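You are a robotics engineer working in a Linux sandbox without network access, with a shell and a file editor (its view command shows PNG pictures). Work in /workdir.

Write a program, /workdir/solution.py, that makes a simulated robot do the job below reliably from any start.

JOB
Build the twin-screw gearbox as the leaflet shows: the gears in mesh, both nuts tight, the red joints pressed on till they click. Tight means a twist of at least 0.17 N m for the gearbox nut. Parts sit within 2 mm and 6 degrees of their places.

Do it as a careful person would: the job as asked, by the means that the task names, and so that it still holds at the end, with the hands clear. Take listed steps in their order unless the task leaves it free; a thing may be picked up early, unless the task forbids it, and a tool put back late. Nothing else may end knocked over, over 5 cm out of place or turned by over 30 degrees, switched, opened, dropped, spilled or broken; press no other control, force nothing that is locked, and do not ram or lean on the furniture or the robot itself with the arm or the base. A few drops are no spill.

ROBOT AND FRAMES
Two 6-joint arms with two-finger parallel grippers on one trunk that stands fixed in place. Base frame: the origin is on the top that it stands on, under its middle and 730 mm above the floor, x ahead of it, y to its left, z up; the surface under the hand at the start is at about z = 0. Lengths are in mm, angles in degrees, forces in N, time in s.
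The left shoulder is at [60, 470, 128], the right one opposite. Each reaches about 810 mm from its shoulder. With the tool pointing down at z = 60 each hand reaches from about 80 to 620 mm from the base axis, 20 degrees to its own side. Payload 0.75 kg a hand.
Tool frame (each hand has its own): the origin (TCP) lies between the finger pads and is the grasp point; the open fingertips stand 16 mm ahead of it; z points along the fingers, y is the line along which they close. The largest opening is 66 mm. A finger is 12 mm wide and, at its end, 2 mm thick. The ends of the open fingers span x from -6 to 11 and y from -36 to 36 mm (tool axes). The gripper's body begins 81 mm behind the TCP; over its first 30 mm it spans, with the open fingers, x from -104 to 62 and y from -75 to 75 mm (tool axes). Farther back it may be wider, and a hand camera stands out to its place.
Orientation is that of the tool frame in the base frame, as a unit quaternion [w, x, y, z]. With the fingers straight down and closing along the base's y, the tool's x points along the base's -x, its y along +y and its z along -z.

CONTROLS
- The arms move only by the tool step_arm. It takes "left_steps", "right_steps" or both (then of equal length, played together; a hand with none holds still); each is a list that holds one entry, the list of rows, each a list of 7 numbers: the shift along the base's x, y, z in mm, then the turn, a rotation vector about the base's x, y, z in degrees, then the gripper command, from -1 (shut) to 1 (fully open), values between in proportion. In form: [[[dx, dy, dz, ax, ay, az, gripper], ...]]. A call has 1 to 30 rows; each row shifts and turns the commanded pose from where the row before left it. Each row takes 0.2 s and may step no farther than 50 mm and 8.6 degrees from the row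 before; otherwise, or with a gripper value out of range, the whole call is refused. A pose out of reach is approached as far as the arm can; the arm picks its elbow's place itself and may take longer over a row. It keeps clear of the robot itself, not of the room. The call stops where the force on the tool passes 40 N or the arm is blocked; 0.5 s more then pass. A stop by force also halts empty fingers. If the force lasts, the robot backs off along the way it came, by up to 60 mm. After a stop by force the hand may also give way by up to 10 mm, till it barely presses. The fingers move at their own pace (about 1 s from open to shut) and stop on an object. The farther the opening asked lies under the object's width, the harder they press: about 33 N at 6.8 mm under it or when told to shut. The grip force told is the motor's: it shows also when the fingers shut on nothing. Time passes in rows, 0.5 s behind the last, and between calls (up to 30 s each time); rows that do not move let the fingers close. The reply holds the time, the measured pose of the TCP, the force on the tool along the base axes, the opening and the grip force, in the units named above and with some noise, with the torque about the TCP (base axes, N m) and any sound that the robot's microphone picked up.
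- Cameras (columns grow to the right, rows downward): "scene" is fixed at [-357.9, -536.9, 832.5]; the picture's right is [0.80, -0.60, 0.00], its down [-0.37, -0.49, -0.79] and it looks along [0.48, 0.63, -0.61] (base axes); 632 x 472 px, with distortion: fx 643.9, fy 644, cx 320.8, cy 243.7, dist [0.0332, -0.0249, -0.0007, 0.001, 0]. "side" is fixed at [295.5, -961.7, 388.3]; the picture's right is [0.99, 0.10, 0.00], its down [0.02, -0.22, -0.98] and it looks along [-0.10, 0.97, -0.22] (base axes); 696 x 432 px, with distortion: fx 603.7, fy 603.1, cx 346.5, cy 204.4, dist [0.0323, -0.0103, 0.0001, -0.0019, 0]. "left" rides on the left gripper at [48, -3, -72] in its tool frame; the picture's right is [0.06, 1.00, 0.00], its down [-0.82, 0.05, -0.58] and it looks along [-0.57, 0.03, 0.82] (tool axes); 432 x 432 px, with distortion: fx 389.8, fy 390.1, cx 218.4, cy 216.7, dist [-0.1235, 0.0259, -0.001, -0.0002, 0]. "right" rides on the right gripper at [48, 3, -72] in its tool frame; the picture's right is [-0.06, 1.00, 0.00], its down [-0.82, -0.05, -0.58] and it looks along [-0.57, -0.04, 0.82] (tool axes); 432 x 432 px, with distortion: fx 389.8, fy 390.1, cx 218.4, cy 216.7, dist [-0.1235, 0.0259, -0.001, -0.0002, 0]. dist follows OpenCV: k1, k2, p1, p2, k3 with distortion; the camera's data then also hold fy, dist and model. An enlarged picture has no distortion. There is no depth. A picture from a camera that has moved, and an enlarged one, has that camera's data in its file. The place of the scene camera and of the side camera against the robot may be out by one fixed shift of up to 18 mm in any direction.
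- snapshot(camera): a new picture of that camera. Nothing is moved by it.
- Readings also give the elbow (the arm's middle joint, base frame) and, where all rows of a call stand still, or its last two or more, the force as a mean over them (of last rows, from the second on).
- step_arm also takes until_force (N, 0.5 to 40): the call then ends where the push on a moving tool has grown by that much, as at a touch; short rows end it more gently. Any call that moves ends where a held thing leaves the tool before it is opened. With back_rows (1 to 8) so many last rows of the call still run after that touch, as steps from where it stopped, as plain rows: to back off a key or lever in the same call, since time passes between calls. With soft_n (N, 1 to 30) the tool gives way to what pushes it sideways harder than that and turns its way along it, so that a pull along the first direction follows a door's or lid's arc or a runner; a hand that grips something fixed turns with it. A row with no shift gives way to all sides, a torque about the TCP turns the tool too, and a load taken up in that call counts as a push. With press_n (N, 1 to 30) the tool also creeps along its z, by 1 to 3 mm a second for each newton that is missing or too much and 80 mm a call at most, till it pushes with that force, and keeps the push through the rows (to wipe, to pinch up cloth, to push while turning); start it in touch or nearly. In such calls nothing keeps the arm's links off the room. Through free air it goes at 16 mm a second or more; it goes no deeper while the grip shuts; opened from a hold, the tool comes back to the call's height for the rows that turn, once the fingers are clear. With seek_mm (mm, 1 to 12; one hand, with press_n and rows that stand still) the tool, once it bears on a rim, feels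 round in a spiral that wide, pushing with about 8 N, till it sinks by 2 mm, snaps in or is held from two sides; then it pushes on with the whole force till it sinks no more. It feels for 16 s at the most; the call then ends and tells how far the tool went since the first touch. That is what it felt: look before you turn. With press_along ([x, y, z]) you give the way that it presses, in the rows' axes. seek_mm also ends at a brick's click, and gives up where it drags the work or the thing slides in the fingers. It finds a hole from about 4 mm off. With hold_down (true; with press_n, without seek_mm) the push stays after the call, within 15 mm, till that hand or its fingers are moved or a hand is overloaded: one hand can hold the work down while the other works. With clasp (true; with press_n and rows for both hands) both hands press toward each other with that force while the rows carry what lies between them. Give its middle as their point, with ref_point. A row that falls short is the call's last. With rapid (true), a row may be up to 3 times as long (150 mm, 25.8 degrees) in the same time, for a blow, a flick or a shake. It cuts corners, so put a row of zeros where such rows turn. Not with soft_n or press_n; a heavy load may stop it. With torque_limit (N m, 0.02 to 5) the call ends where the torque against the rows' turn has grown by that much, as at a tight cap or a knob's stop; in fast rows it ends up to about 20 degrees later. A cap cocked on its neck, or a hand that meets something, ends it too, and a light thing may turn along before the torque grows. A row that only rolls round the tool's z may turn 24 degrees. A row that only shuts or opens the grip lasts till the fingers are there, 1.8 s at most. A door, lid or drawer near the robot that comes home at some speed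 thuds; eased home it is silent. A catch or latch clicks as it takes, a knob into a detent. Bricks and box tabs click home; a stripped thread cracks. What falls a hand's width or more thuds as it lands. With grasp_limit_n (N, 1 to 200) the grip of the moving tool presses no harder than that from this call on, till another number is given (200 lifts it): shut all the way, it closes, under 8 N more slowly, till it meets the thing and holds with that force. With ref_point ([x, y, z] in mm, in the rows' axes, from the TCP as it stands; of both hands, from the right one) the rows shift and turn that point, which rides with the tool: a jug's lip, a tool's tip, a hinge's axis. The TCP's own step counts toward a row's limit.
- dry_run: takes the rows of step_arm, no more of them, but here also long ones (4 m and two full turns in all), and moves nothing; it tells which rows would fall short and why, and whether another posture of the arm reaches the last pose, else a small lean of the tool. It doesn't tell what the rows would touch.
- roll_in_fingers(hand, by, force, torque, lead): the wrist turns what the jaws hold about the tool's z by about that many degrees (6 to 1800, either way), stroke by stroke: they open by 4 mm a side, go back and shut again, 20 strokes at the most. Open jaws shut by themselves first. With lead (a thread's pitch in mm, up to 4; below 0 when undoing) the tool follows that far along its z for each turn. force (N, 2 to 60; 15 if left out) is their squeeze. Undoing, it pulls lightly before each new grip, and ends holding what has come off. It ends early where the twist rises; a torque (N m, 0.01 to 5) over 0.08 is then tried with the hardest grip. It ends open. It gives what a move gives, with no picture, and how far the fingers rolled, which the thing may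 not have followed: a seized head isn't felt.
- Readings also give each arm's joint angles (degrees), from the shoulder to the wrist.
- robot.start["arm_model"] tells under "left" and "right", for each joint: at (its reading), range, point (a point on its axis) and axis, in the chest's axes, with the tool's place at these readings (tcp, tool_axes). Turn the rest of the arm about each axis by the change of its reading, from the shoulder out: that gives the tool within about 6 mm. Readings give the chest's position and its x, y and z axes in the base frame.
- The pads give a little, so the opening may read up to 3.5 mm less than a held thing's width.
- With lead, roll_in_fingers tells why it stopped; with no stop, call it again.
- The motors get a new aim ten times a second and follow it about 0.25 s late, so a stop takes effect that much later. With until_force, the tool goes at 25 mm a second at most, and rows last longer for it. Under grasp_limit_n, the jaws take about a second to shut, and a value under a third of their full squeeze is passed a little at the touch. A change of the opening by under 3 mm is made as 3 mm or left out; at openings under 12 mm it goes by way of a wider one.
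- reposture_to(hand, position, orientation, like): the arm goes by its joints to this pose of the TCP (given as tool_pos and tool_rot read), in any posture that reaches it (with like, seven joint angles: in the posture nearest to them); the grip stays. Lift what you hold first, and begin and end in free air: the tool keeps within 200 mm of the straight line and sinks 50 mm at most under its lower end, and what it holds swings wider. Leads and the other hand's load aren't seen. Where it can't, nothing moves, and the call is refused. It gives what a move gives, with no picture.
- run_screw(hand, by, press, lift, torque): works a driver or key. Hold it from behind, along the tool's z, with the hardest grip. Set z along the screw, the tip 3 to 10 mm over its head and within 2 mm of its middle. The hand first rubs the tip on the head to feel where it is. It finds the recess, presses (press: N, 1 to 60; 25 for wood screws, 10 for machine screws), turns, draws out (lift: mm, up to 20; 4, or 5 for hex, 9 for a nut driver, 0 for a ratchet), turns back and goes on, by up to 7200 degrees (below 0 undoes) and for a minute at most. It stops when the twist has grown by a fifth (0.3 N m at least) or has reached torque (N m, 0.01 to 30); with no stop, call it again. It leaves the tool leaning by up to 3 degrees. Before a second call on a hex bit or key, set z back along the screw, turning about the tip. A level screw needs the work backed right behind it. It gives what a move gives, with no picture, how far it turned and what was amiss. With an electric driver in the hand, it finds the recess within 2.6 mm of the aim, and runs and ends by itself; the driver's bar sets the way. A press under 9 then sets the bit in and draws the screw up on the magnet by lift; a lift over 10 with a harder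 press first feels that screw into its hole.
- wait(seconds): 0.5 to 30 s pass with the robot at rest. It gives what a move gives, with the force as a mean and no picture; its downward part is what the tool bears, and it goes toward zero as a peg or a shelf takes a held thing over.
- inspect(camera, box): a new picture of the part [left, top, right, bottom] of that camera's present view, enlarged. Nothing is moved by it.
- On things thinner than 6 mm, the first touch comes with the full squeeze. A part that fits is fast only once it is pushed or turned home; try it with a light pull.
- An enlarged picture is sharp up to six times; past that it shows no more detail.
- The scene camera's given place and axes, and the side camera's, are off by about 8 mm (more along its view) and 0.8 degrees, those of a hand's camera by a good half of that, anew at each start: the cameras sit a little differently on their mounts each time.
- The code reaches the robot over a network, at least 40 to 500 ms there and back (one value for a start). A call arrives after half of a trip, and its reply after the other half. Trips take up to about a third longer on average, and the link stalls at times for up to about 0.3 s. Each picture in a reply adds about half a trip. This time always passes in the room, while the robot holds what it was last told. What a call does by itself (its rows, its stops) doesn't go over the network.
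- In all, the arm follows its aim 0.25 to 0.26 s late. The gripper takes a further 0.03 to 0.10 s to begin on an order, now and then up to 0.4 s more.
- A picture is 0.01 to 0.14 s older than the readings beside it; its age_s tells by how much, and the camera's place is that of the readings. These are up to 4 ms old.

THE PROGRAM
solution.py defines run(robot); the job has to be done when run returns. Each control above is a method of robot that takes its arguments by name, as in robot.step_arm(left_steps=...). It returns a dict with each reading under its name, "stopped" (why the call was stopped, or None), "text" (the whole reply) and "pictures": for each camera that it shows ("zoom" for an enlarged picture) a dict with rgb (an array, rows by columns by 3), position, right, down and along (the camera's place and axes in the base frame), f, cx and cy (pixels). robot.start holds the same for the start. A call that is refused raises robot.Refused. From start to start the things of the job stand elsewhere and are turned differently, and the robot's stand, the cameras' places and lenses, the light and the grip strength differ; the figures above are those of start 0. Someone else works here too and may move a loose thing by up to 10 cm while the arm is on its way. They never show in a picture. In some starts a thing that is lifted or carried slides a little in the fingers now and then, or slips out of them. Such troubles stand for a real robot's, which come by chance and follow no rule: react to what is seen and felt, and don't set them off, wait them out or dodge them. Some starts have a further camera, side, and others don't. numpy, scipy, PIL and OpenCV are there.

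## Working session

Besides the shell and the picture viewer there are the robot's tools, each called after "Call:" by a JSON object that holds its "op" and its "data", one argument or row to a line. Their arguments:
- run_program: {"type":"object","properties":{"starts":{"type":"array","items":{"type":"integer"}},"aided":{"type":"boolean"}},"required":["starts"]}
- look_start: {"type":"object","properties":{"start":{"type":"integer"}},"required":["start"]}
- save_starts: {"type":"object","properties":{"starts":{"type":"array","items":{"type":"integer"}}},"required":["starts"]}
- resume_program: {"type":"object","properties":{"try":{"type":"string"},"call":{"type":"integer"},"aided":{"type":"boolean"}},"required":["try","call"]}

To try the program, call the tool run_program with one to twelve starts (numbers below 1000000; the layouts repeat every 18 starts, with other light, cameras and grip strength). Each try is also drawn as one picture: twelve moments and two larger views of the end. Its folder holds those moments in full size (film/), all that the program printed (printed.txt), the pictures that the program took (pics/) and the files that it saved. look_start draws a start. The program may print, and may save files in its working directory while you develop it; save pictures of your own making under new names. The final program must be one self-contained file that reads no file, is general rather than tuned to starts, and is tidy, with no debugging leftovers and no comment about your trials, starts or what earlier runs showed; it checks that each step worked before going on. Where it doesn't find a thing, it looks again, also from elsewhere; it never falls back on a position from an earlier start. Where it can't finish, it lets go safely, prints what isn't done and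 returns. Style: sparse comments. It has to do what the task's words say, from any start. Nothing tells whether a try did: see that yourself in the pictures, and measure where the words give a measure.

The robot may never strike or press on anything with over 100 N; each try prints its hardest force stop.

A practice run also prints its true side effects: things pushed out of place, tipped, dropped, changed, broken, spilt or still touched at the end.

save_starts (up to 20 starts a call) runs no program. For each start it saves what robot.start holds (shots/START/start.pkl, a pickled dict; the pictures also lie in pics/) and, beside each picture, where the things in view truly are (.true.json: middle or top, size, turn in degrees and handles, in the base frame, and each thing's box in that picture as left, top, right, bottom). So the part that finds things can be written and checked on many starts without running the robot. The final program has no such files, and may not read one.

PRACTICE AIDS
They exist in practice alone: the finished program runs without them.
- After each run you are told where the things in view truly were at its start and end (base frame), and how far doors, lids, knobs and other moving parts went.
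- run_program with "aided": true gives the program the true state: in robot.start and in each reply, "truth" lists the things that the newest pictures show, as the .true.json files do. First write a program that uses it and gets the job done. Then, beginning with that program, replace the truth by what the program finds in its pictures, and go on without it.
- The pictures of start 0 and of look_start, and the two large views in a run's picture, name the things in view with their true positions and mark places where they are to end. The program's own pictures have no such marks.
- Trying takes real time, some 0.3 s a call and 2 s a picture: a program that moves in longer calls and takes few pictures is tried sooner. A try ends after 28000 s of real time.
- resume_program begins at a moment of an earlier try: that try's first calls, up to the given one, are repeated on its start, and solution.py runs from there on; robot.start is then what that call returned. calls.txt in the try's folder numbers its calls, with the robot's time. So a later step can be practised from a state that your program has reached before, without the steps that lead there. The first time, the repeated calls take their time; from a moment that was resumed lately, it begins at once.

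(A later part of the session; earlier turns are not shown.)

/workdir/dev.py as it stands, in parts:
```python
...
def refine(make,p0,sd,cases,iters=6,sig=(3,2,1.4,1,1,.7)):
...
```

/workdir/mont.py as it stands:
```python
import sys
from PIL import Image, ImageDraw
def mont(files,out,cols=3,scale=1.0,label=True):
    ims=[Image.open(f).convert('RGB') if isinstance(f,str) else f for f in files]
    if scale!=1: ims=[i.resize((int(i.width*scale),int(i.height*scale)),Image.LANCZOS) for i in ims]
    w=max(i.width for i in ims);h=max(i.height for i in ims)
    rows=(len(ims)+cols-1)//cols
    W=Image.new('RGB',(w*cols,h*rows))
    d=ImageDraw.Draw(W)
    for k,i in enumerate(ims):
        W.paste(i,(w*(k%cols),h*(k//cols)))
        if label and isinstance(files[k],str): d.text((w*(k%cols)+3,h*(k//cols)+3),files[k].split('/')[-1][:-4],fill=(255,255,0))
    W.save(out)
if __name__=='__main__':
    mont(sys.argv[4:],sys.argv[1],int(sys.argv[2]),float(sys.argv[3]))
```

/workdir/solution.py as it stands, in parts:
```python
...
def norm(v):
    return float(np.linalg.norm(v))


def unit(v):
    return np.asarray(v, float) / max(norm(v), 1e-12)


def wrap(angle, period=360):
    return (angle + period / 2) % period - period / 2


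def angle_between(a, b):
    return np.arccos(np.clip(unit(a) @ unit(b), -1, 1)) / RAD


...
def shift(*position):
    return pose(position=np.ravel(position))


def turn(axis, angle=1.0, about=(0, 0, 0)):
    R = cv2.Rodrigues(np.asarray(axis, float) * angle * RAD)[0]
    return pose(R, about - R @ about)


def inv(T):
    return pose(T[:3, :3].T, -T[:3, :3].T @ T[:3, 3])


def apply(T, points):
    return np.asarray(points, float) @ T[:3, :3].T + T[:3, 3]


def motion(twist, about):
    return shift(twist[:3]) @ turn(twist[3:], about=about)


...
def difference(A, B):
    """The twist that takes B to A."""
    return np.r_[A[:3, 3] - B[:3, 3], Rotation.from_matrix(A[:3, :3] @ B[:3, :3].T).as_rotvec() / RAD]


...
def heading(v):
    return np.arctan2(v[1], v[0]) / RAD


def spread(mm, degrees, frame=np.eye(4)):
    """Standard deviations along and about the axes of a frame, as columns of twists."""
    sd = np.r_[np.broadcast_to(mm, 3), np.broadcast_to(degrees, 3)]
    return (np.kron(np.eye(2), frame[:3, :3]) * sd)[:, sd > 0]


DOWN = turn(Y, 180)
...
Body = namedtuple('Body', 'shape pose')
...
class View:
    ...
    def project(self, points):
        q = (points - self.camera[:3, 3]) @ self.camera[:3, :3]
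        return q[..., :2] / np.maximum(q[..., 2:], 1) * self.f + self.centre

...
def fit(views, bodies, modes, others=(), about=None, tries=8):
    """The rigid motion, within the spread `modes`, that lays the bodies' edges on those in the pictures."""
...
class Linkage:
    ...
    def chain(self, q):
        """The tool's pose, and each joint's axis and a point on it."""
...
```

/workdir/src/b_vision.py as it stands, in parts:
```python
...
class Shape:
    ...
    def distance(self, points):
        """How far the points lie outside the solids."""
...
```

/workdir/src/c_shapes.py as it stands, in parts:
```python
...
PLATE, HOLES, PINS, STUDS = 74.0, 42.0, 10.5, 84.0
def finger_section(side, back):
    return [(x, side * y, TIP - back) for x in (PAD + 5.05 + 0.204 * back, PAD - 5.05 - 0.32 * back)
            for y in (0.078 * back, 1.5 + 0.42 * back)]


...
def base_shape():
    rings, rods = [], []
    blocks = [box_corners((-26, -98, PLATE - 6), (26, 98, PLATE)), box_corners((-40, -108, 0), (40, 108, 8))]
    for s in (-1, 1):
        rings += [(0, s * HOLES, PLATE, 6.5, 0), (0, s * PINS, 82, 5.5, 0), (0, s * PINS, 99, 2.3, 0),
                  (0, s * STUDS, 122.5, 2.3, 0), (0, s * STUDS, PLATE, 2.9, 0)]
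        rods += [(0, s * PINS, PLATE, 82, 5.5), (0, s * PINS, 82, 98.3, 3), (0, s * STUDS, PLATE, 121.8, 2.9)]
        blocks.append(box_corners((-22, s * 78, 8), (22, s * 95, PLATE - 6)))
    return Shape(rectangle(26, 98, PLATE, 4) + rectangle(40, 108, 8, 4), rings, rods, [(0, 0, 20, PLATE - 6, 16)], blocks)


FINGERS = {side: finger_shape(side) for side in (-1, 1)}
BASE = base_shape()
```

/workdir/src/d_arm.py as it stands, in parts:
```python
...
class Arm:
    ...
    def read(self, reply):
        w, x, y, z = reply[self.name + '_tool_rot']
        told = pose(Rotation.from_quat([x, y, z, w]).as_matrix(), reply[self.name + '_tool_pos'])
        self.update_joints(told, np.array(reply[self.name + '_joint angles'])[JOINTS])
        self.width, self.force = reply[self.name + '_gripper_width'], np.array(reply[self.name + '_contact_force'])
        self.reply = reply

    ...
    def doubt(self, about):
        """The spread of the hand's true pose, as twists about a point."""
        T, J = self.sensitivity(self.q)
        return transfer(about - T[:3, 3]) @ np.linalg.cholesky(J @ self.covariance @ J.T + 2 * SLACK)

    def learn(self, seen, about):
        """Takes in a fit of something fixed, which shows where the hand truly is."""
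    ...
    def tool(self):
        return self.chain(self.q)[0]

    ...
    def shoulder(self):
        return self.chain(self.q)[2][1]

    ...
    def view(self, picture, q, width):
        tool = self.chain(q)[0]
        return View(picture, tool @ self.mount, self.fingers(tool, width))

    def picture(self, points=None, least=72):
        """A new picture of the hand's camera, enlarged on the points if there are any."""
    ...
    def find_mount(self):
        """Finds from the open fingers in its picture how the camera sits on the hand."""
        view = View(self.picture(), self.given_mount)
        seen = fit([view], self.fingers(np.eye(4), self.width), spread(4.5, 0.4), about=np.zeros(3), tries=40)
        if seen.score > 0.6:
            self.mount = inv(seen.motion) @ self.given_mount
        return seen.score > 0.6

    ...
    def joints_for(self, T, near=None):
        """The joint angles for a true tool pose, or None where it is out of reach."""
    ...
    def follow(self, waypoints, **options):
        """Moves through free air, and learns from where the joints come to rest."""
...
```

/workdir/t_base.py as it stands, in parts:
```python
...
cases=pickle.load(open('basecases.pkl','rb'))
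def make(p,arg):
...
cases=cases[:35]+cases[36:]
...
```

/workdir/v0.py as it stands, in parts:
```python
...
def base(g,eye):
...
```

```bash
cd /workdir; cat > t_x.py <<'E'
exec(open('t_base.py').read().split('cases=cases[:35]')[0])
print(make({**p0,'hr':7},0)[0].shape.rings[:5])
refine(make,p0,{'hr':1,'cr':1},cases[:3],sig=(1,))
E
python3 t_x.py; sed -n 1,14p t_base.py | cut -c1-200
```

```text
[(0, -42.0, 74.001, 7, 0), (0, -10.5, 82, 5.5, 0), (0, -10.5, 99, 2.3, 0), (0, -84.0, 122.5, 2.3, 0), (0, -84.0, 74.001, 2.9, 0)]
{'hr': '6.519+-0.137', 'cr': '5.498+-0.165'} score 0.81
from dev import *
cases=pickle.load(open('basecases.pkl','rb'))
def make(p,arg):
    g=type('G',(),p);rings, rods = [], []
    blocks = [box_corners((-g.W, -g.L, PLATE - 6), (g.W, g.L, PLATE)), box_corners((-g.fw, -g.fl, 0), (g.fw, g.fl, g.fz))]
    for s in (-1, 1):
        rings += [(0, s * HOLES, PLATE+g.hz, g.hr, 0), (0, s * PINS, g.cz, g.cr, 0), (0, s * PINS, g.pz, g.pt, 0),
                  (0, s * STUDS, g.sz, g.st, 0), (0, s * STUDS, PLATE+g.hz, g.sr, 0)]
        rods += [(0, s * PINS, PLATE, g.cz, g.cr), (0, s * PINS, g.cz, g.pz-.7, g.pr), (0, s * STUDS, PLATE, g.sz-.7, g.sr)]
        blocks.append(box_corners((-22, s * 78, 8), (22, s * 95, PLATE - 6)))
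    return [Body(Shape(rectangle(g.W, g.L, PLATE, 4) + rectangle(g.fw, g.fl, g.fz, 4), rings, rods, [(0, 0, 20, PLATE - 6, 16)], blocks),np.eye(4))]
p0=dict(W=26,L=98,fw=40,fl=108,fz=8,hr=6.5,hz=0.001,cz=82,cr=5.5,pz=99,pt=2.3,pr=3,sz=122.5,st=2.3,sr=2.9)
cases=cases[:35]+cases[36:]
p=refine(make,p0,{k:1 for k in p0},cases,sig=(1.4,1,1,.7,.7,.7))
```

```bash
cd /workdir; python3 - <<'E'
s=open('src/c_shapes.py').read()
s=s.replace("(0, s * PINS, 82, 5.5, 0), (0, s * PINS, 99, 2.3, 0)","(0, s * PINS, 81.4, 5.5, 0), (0, s * PINS, 99, 2.2, 0)").replace("(0, s * STUDS, 122.5, 2.3, 0), (0, s * STUDS, PLATE, 2.9, 0)","(0, s * STUDS, 122.2, 1.9, 0), (0, s * STUDS, PLATE, 2.8, 0)")
s=s.replace("[(0, s * PINS, PLATE, 82, 5.5), (0, s * PINS, 82, 98.3, 3), (0, s * STUDS, PLATE, 121.8, 2.9)]","[(0, s * PINS, PLATE, 81.4, 5.5), (0, s * PINS, 81.4, 98.3, 2.85), (0, s * STUDS, PLATE, 121.4, 2.8)]")
open('src/c_shapes.py','w').write(s)
E
cat > src/e_table.py <<'E'
# ---------------------------------------------------------------- the table and what lies on it

def colours(rgb):
    """Each pixel's redness, blueness and brightness against the green table's, as logarithms."""
    r, g, b = np.log(cv2.GaussianBlur(rgb.astype(np.float32), (0, 0), 0.8) + 8).transpose(2, 0, 1)
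    features = np.dstack([r - g, b - g, g])
    green = (2 * g - r - b > 0.14) & (g > np.log(45))
    if green.mean() < 0.03:
        return None
    return features - np.median(features[green], axis=0)


def table_mask(tint):
    return (np.hypot(tint[..., 0], tint[..., 1]) < 0.11) & (abs(tint[..., 2] + 0.1) < 0.6)


def finger_mask(view):
    mask = np.zeros(view.size[::-1], np.uint8)
    for side, (_, T) in zip(FINGERS, view.fingers):
        corners = view.project(apply(T, finger_section(side, 0) + finger_section(side, 55)))
        cv2.fillConvexPoly(mask, cv2.convexHull(corners.clip(-5000, 5000).astype(np.int32)), 1)
    return cv2.dilate(mask, np.ones((7, 7))) > 0


CELL = 5.0
GRID = np.stack(np.meshgrid(np.arange(-250, 850, CELL), np.arange(-650, 950, CELL), indexing='ij'), -1)


def from_above(view, image, height=0):
    """The image's values at the grid's cells; nan where it does not show them."""
    points = np.dstack([GRID, np.full(GRID.shape[:2], height)])
    pixels = view.project(points).astype(np.float32)
    image = np.where(finger_mask(view), np.nan, image).astype(np.float32)
    out = cv2.remap(image, pixels, None, cv2.INTER_NEAREST, borderValue=np.nan)
    return np.where(np.linalg.norm(points - view.camera[:3, 3], axis=2) < 800, out, np.nan)


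def distance_inside(mask):
    return cv2.distanceTransform(mask.astype(np.uint8), cv2.DIST_L2, 5) * CELL


def find_base(view):
    """The fit of the gearbox's base in a picture of the table, and the pose it was fitted from; or None."""
    tint = colours(view.rgb)
    if tint is None:
        return None
    covered = from_above(view, table_mask(tint), 45) == 0
    depth = cv2.GaussianBlur(distance_inside(covered), (0, 0), 2)
    found = []
    for i, j in zip(*np.nonzero((depth >= cv2.dilate(depth, np.ones((9, 9)))) & (depth > 20) & (depth < 85))):
        near = GRID[(depth > 0.6 * depth[i, j]) & (np.linalg.norm(GRID - GRID[i, j], axis=2) < 110)]
        along = np.linalg.eigh(np.cov(near.T))[1][:, 1]
        guess = shift(*near.mean(0), 0) @ turn(Z, wrap(heading(along) - 90, 180))
        seen = fit([view], [Body(BASE, guess)], spread((22, 22, 18), (3, 3, 7)), about=apply(guess, (0, 0, 45)), tries=24)
        if seen.count > 90:
            found.append((seen, guess))
    best = max(found, key=lambda f: f[0].score, default=None)
    return best if best and best[0].score > 0.5 else None


E
cat > src/f_plan.py <<'E'
# ---------------------------------------------------------------- choosing poses and ways

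def tool_turn(yaw, tilt=0):
    """Fingers down; a tilt above 0 points them toward the camera's side."""
    return turn(Z, yaw) @ DOWN @ turn(Y, tilt)


HAND = np.array([(54, 0, -80, 15), (0, -55, -100, 24), (0, 0, -100, 28), (0, 55, -100, 24), (-84, 0, -128, 27),
                 (-45, 0, -138, 18), (0, 0, -145, 38), (0, 0, -200, 42)], float)
FINGER_POINTS = np.array([[[*np.add(a, b) / 2, 0.12 * back] for back in (0, 4, 9, 16, 25, 37, 52, 70)
                           for a, b in itertools.combinations_with_replacement(finger_section(side, back), 2)]
                          for side in (-1, 1)])
FINGER_POINTS[..., 3] *= 0.3


class Planner:
    """Knows what stands on the table, and keeps the hands clear of it."""

    def __init__(self, arms):
        self.arms, self.base, self.mounted, self.parts = arms, None, [], []
        self.bare = np.zeros(GRID.shape[:2], bool)
        self.low_gap = self.tall_gap = None

    def assembly(self):
        return [] if self.base is None else [Body(BASE, self.base)] + [Body(s, self.base @ T) for s, T in self.mounted]

    def bodies(self, spare=None):
        return self.assembly() + [part.body for part in self.parts if part is not spare]

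    def spheres(self, arm, q, width):
        T, _, joints = arm.chain(q)
        local = [HAND] + [points + (0, side * width / 2, 0, 0) for side, points in zip((-1, 1), FINGER_POINTS)]
        local = np.vstack(local)
        forearm = np.linspace(joints[2], joints[4], 5)
        return np.r_[np.c_[apply(T, local[:, :3]), local[:, 3]], np.c_[forearm, [45, 35, 35, 35, 35]]], T, joints

    def room(self, arm, postures, width=None, spare=None, loaded=True):
        """The least gap between the arm and anything else at each of the postures, up to 60 mm."""
        balls, gaps = [], []
        for q in postures:
            spheres, T, joints = self.spheres(arm, q, arm.width if width is None else width)
            gaps.append((spheres[:, 2] - spheres[:, 3] + 30 * (spheres[:, 3] < 5)).min())
            outward = np.sign(joints[1, 1])
            gaps[-1] = min(gaps[-1], 60 + max(outward * joints[1, 1], outward * joints[4, 1]) - outward * joints[2, 1])
            if arm.load and loaded:
                load = arm.load.kind.balls
                spheres = np.r_[spheres, np.c_[apply(T @ arm.load.hold, load[:, :3]), load[:, 3]]]
            balls.append(spheres)
        count, balls = len(postures), np.vstack(balls)
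        points, gap = balls[:, :3], np.full(len(balls), 200.0)
        for shape, T in self.bodies(spare):
            near = np.linalg.norm(points - T[:3, 3], axis=1) < 230
            if near.any():
                gap[near] = np.minimum(gap[near], shape.distance(apply(inv(T), points[near])))
        if self.tall_gap is not None:
            cell = tuple(np.rint((points[:, :2] - GRID[0, 0]) / CELL).clip(0, np.array(GRID.shape[:2]) - 1).astype(int).T)
            gap = np.minimum(gap, np.maximum(self.low_gap[cell], points[:, 2] - 23))
            gap = np.minimum(gap, np.maximum(self.tall_gap[cell] + 0.3 * points[:, 2], points[:, 2] - 270))
        return np.minimum((gap - balls[:, 3]).reshape(count, -1).min(1), gaps).clip(None, 60)

    def best_posture(self, arm, choices, wanted, **options):
        """Of (cost, tool pose, tag) choices the cheapest that is in reach and has room: (cost, q, tag), or None."""
        best = None
        for cost, T, tag in sorted(choices, key=lambda choice: choice[0]):
            if best and cost >= best[0]:
                break
            q = arm.joints_for(T)
            if q is None:
                continue
            gap = self.room(arm, [q], **options)[0]
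            cost += max(0, wanted - gap) / wanted * 10 + max(0, -gap) * 4 + max(0, abs(q[5]) - 110) / 20 + max(0, 24 - q[2]) / 3
            if not best or cost < best[0]:
                best = cost, q, tag
        return best

    def raised(self, arm, q, height):
        """A posture like q with the tool at least at that height, drawn in as far as that needs."""
        T = arm.chain(q)[0]
        inward = unit((arm.shoulder - T[:3, 3]) * (1, 1, 0))
        for back in (0, 20, 40, 70, 100, 140, 180, -40, -80, -130):
            higher = arm.joints_for(shift(Z * max(0, height - T[2, 3]) + inward * back) @ T, q)
            if higher is not None and higher[2] > 25 and higher[1] > -15:
                return higher
        return q

    def travel(self, arm, goal):
        """Goes to a posture by the lowest way that has room."""
        ends = self.room(arm, [arm.q, goal]).clip(None, 22) - 2
        best = None
        for height in (0, 110, 150, 190, 230, 270, 320):
            way = [arm.q, self.raised(arm, arm.q, height), self.raised(arm, goal, height), goal] if height else [arm.q, goal]
            steps = np.vstack([np.linspace(a, b, int((abs(b - a) / (2.5, 2.5, 3, 6, 6, 10)).max()) + 2) for a, b in zip(way, way[1:])])
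            places = np.array([arm.linkage.chain(q)[0][:3, 3] for q in steps])
            away = np.linalg.norm(places[:, None] - places[[0, -1]], axis=2)
            spare = (self.room(arm, steps) - np.minimum((ends + 0.1 * away).min(1), 20)).min()
            if not best or spare > best[0]:
                best = spare, way
            if spare >= 0:
                break
        arm.follow(best[1][1:])

    def aimed(self, arm, target, distance, T):
        """The tool's pose, turned like T, from which its camera has the target well in view."""
        camera = T @ arm.mount
        return shift(target - apply(camera, distance * unit((0, -0.14, 1)))) @ T

    def viewpoint(self, arm, target, distance, avoid=None):
        """A posture for a steep look at the target; `avoid` is a place from which it has been looked at."""
        choices = []
        for yaw, tilt in itertools.product(range(0, 360, 30), (30, 15, 0, -15)):
            T = self.aimed(arm, target, distance, tool_turn(yaw, tilt))
            cost = (30 - tilt) / 5 + angle_between(T[:3, 0], arm.tool[:3, 0]) / 45
            if avoid is not None:
                cost += max(0, 1 - norm(apply(T, arm.mount[:3, 3]) - avoid) / (0.6 * distance)) * 12
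            choices.append((cost, T, None))
        return self.best_posture(arm, choices, 40)

    def park(self, arm):
        swing = 15 * np.sign(arm.shoulder[1]) * (arm.name == 'left')
        self.travel(arm, arm.joints_for(turn(Z, -swing, arm.shoulder) @ shift(*arm.shoulder[:2] + (250, 0), 320) @ DOWN))


E
cat > exp1.py <<'E'
import pickle,time
def run(robot):
    left,right=arms=[Arm(robot,n) for n in('left','right')];P=Planner(arms);shots=[]
    P.park(right)
    def shot(arm,tag):
        p=arm.picture();shots.append(dict(arm=arm.name,tag=tag,pic=p,q=arm.q,width=arm.width));return arm.view(p,arm.q,arm.width)
    def sight(arm,v):
        c=apply(P.base,(0,0,PLATE));f=fit([v],[Body(BASE,P.base)],arm.doubt(c),about=c,tries=24)
        print(' sight %.2f'%f.score,f.count,difference(f.motion@shift(c),shift(c)).round(2))
        if f.score>.5 and f.count>80: arm.learn(f,c)
    b=P.viewpoint(left,np.array([290,130,0]),430);P.travel(left,b[1]);print('mount',left.find_mount(),difference(left.mount,left.given_mount).round(2))
    v=shot(left,'survey');r=find_base(v)
    if r:
        f,g=r;T=f.motion@g;P.base=shift(*T[:2,3],0)@turn(Z,heading(T[:3,0]));print('base',f.score,P.base[:3,3],heading(T[:3,0]))
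        left.learn(f._replace(motion=T@inv(P.base)),apply(T,(0,0,45)))
        for arm in arms:
            c=apply(P.base,(0,0,PLATE));radial=heading(c-arm.shoulder)
            if arm is right:
                P.park(left);b=P.viewpoint(arm,c-(0,100,74),430);P.travel(arm,b[1]);print('mount',arm.find_mount(),difference(arm.mount,arm.given_mount).round(2));sight(arm,shot(arm,'survey'))
            for yaw,tilt,d in ((0,0,260),(-50,10,220),(-110,-5,210),(-20,-20,230),(30,15,210),(70,-10,230),(120,5,220)):
                for more in (0,-15,-30):
                    b=P.best_posture(arm,[(0,P.aimed(arm,c,d,tool_turn(radial+yaw,tilt+more)),0)],30)
                    if b and b[0]<8:
                        P.travel(arm,b[1]);print(arm.name,yaw,tilt+more,b[1].round(1),(arm.q-b[1]).round(2),end='');sight(arm,shot(arm,'cal'));break
            for x,y in ((80,130),(60,330),(260,330),(460,420),(230,560),(470,160),(290,60)) if arm is left else ((440,-100),(170,-100),(300,-280)):
                b=P.viewpoint(arm,np.array([x,y,0]),400)
                if b: print(arm.name,x,y,round(b[0],1),b[1].round(1),end='');P.travel(arm,b[1]);sight(arm,shot(arm,'survey'))
            print(arm.errors.reshape(4,6).round(2))
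    pickle.dump(dict(shots=shots,base=P.base,arms={a.name:(a.errors,a.mount,a.covariance) for a in arms}),open('log.pkl','wb'));print('clock',robot.wait(seconds=.5)['clock'])
E
cat src/*.py exp1.py > solution.py; cat > t_fake.py <<'E'
from dev import *
import time
class R: start=pickle.load(open('shots/3/start.pkl','rb'))
arms=[Arm(R,n) for n in('left','right')];P=Planner(arms)
for a in arms:
    a.follow=lambda w,a=a:(print(np.array(w)),setattr(a,'q',w[-1]))
    t=time.time();print(a.q);P.park(a);print(time.time()-t)
for x,y in ((290,130),(80,130),(60,330),(260,330),(460,420),(230,560),(470,160),(290,60)):
    t=time.time();b=P.viewpoint(arms[0],np.array([x,y,0]),400);T=arms[0].chain(b[1])[0];print(x,y,b,T[:3,3],T[:3,2],time.time()-t);P.travel(arms[0],b[1])
E
python3 t_fake.py
```

```text
[ 50.34   8.37  72.29   0.04 100.27  50.08]
[[ 14.99 -18.12  91.04   0.01 107.13  -0.05]]
0.014878988265991211
[ 53.02  24.9   47.9    0.01 108.21  52.64]
[[  0.   -18.12  91.04   0.01 107.12  -0.04]]
0.017867088317871094
290 130 (np.float64(1.160861621502673), array([ 39.7 ,  20.85,  49.81,  31.74, 116.78,  82.39]), None) [316.19 135.46 313.56] [-0.43 -0.25 -0.87] 0.024399757385253906
[[ 39.7   20.85  49.81  31.74 116.78  82.39]]
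80 130 (np.float64(1.2441262664364428e-07), array([64.98, -7.7 , 87.49, 30.13, 96.36, 99.39]), None) [106.19 135.46 313.56] [-0.43 -0.25 -0.87] 0.023114919662475586
[[64.98 -7.7  87.49 30.13 96.36 99.39]]
60 330 (np.float64(11.348531386723273), array([102.97, -16.45,  96.58,   0.02,  99.84, 162.93]), None) [ -0.14 209.1  284.25] [-0. -0. -1.] 0.15574860572814941
[[102.97 -16.45  96.58   0.02  99.84 162.93]]
260 330 (np.float64(0.6666665143416041), array([  7.51, -15.52,  95.25,  29.5 , 110.05,  75.37]), None) [279.95 347.82 313.56] [-0.25 -0.43 -0.87] 0.01956629753112793
[[  7.51 -15.52  95.25  29.5  110.05  75.37]]
460 420 (np.float64(0.5756684318998924), array([-10.46,  13.13,  61.44,  31.29, 108.55,  88.85]), None) [468.36 445.43 313.56] [-0.   -0.5  -0.87] 0.022256135940551758
[[-10.46  13.13  61.44  31.29 108.55  88.85]]
230 560 (np.float64(0.5756962332476981), array([-60.54, -22.78, 101.47,  28.36, 114.79,  68.43]), None) [224.54 586.19 313.56] [ 0.25 -0.43 -0.87] 0.03157186508178711
[[-60.54 -22.78 101.47  28.36 114.79  68.43]]
470 160 (np.float64(1.1162898788121285), array([ 23.81,  24.41,  44.11,  27.51,  97.42, 120.81]), None) [478.37 185.41 313.56] [ 0.   -0.5  -0.87] 0.031612396240234375
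[[ 23.81  24.41  44.11  27.51  97.42 120.81]]
290 60 (np.float64(0.65967162993381), array([ 45.53,  16.26,  56.85,  29.09,  97.09, 111.68]), None) [309.95  77.83 313.56] [-0.25 -0.43 -0.87] 0.025503158569335938
[[ 45.53  16.26  56.85  29.09  97.09 111.68]]
```

```bash
cd /workdir; python3 - <<'E'
s=open('src/f_plan.py').read()
s=s.replace('''            outward = np.sign(joints[1, 1])
            gaps[-1] = min(gaps[-1], 60 + max(outward * joints[1, 1], outward * joints[4, 1]) - outward * joints[2, 1])
''','')
s=s.replace("spheres, T, joints = self.spheres(","spheres, T = self.spheres(").replace("np.c_[forearm, [45, 35, 35, 35, 35]]], T, joints","np.c_[forearm, np.full(5, 38)]], T")
s=s.replace("points, gap = balls[:, :3], np.full(len(balls), 200.0)","points = balls[:, :3]\n        gap = np.minimum(self.walls[0] - points[:, 0], np.minimum(points[:, 1] - self.walls[1], self.walls[2] - points[:, 1]))")
s=s.replace("        self.low_gap = self.tall_gap = None\n","        self.low_gap = self.tall_gap = None\n        self.walls = np.array([600, -600, 555.0])    # as far ahead, right and left as there is known to be room\n")
open('src/f_plan.py','w').write(s)
E
cat src/*.py exp1.py > solution.py; python3 t_fake.py | grep None | cut -c1-190
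```

```text
290 130 (np.float64(1.160861621502673), array([ 39.7 ,  20.85,  49.81,  31.74, 116.78,  82.39]), None) [316.19 135.46 313.56] [-0.43 -0.25 -0.87] 0.020128250122070312
80 130 (np.float64(1.2441262664364428e-07), array([64.98, -7.7 , 87.49, 30.13, 96.36, 99.39]), None) [106.19 135.46 313.56] [-0.43 -0.25 -0.87] 0.02113056182861328
60 330 (np.float64(12.136582670641989), array([149.84, -12.09, 102.31,  -7.63, 102.68, 148.96]), None) [-143.75  321.63  239.68] [ 0.26 -0.   -0.97] 0.17084932327270508
260 330 (np.float64(1.1885523774128677), array([ 15.12,  -5.8 ,  85.43,  24.25, 120.22,  53.73]), None) [286.19 335.46 313.56] [-0.43 -0.25 -0.87] 0.024385929107666016
460 420 (np.float64(2.1595722791339242), array([ 24.12,  16.49,  56.5 , -30.75, 116.68, -77.65]), None) [451.63 394.59 313.56] [-0.    0.5  -0.87] 0.032594919204711914
230 560 (np.float64(13.882591351261546), array([ 22.6 ,  -5.53,  95.47,  -9.21, 101.9 , 141.59]), None) [339.12 387.73 239.69] [-0.13  0.22 -0.97] 0.16073274612426758
470 160 (np.float64(1.7291746977581948), array([ 23.81,  24.41,  44.11,  27.51,  97.42, 120.81]), None) [478.37 185.41 313.56] [ 0.   -0.5  -0.87] 0.033029794692993164
290 60 (np.float64(0.65967162993381), array([ 45.53,  16.26,  56.85,  29.09,  97.09, 111.68]), None) [309.95  77.83 313.56] [-0.25 -0.43 -0.87] 0.02579498291015625
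```

```bash
cd /workdir; python3 - <<'E'
s=open('src/f_plan.py').read()
s=s.replace("gap = np.minimum(self.walls[0] - points[:, 0], np.minimum(points[:, 1] - self.walls[1], self.walls[2] - points[:, 1]))","gap = np.minimum(points[:, :2] - self.walls[0], self.walls[1] - points[:, :2]).min(1)")
s=s.replace("self.walls = np.array([600, -600, 555.0])    # as far ahead, right and left as there is known to be room","self.walls = np.array([[-190, -600], [600, 555.0]])    # corners of the space known to be free of walls")
s=s.replace('''        for yaw, tilt in itertools.product(range(0, 360, 30), (30, 15, 0, -15)):
            T = self.aimed(arm, target, distance, tool_turn(yaw, tilt))
            cost = (30 - tilt) / 5 + angle_between(T[:3, 0], arm.tool[:3, 0]) / 45''','''        for yaw, tilt, share in itertools.product(range(0, 360, 30), (30, 15, 0, -15), (1, 0.8)):
            T = self.aimed(arm, target, distance * share, tool_turn(yaw, tilt))
            cost = (30 - tilt) / 5 + 15 * (1 - share) + angle_between(T[:3, 0], arm.tool[:3, 0]) / 45''')
open('src/f_plan.py','w').write(s)
E
cat src/*.py exp1.py > solution.py; python3 t_fake.py | grep None | cut -c1-190
```

```text
290 130 (np.float64(1.160861621502673), array([ 39.7 ,  20.85,  49.81,  31.74, 116.78,  82.39]), None) [316.19 135.46 313.56] [-0.43 -0.25 -0.87] 0.041069984436035156
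80 130 (np.float64(1.2441262664364428e-07), array([64.98, -7.7 , 87.49, 30.13, 96.36, 99.39]), None) [106.19 135.46 313.56] [-0.43 -0.25 -0.87] 0.03599739074707031
60 330 (np.float64(12.800122426135845), array([ 91.33, -18.28, 113.04,   0.74, 115.28,   1.42]), None) [ 53.91 308.64 233.69] [ 0.    0.5  -0.87] 0.31290531158447266
260 330 (np.float64(2.1595774105968), array([ 15.12,  -5.8 ,  85.43,  24.25, 120.22,  53.73]), None) [286.19 335.46 313.56] [-0.43 -0.25 -0.87] 0.06547784805297852
460 420 (np.float64(2.159572279133924), array([ 24.12,  16.49,  56.5 , -30.75, 116.68, -77.65]), None) [451.63 394.59 313.56] [-0.    0.5  -0.87] 0.047376394271850586
230 560 (np.float64(13.882591351261546), array([ 22.6 ,  -5.53,  95.47,  -9.21, 101.9 , 141.59]), None) [339.12 387.73 239.69] [-0.13  0.22 -0.97] 0.29897022247314453
470 160 (np.float64(1.7291746977581948), array([ 23.81,  24.41,  44.11,  27.51,  97.42, 120.81]), None) [478.37 185.41 313.56] [ 0.   -0.5  -0.87] 0.053104400634765625
290 60 (np.float64(0.65967162993381), array([ 45.53,  16.26,  56.85,  29.09,  97.09, 111.68]), None) [309.95  77.83 313.56] [-0.25 -0.43 -0.87] 0.047080039978027344
```

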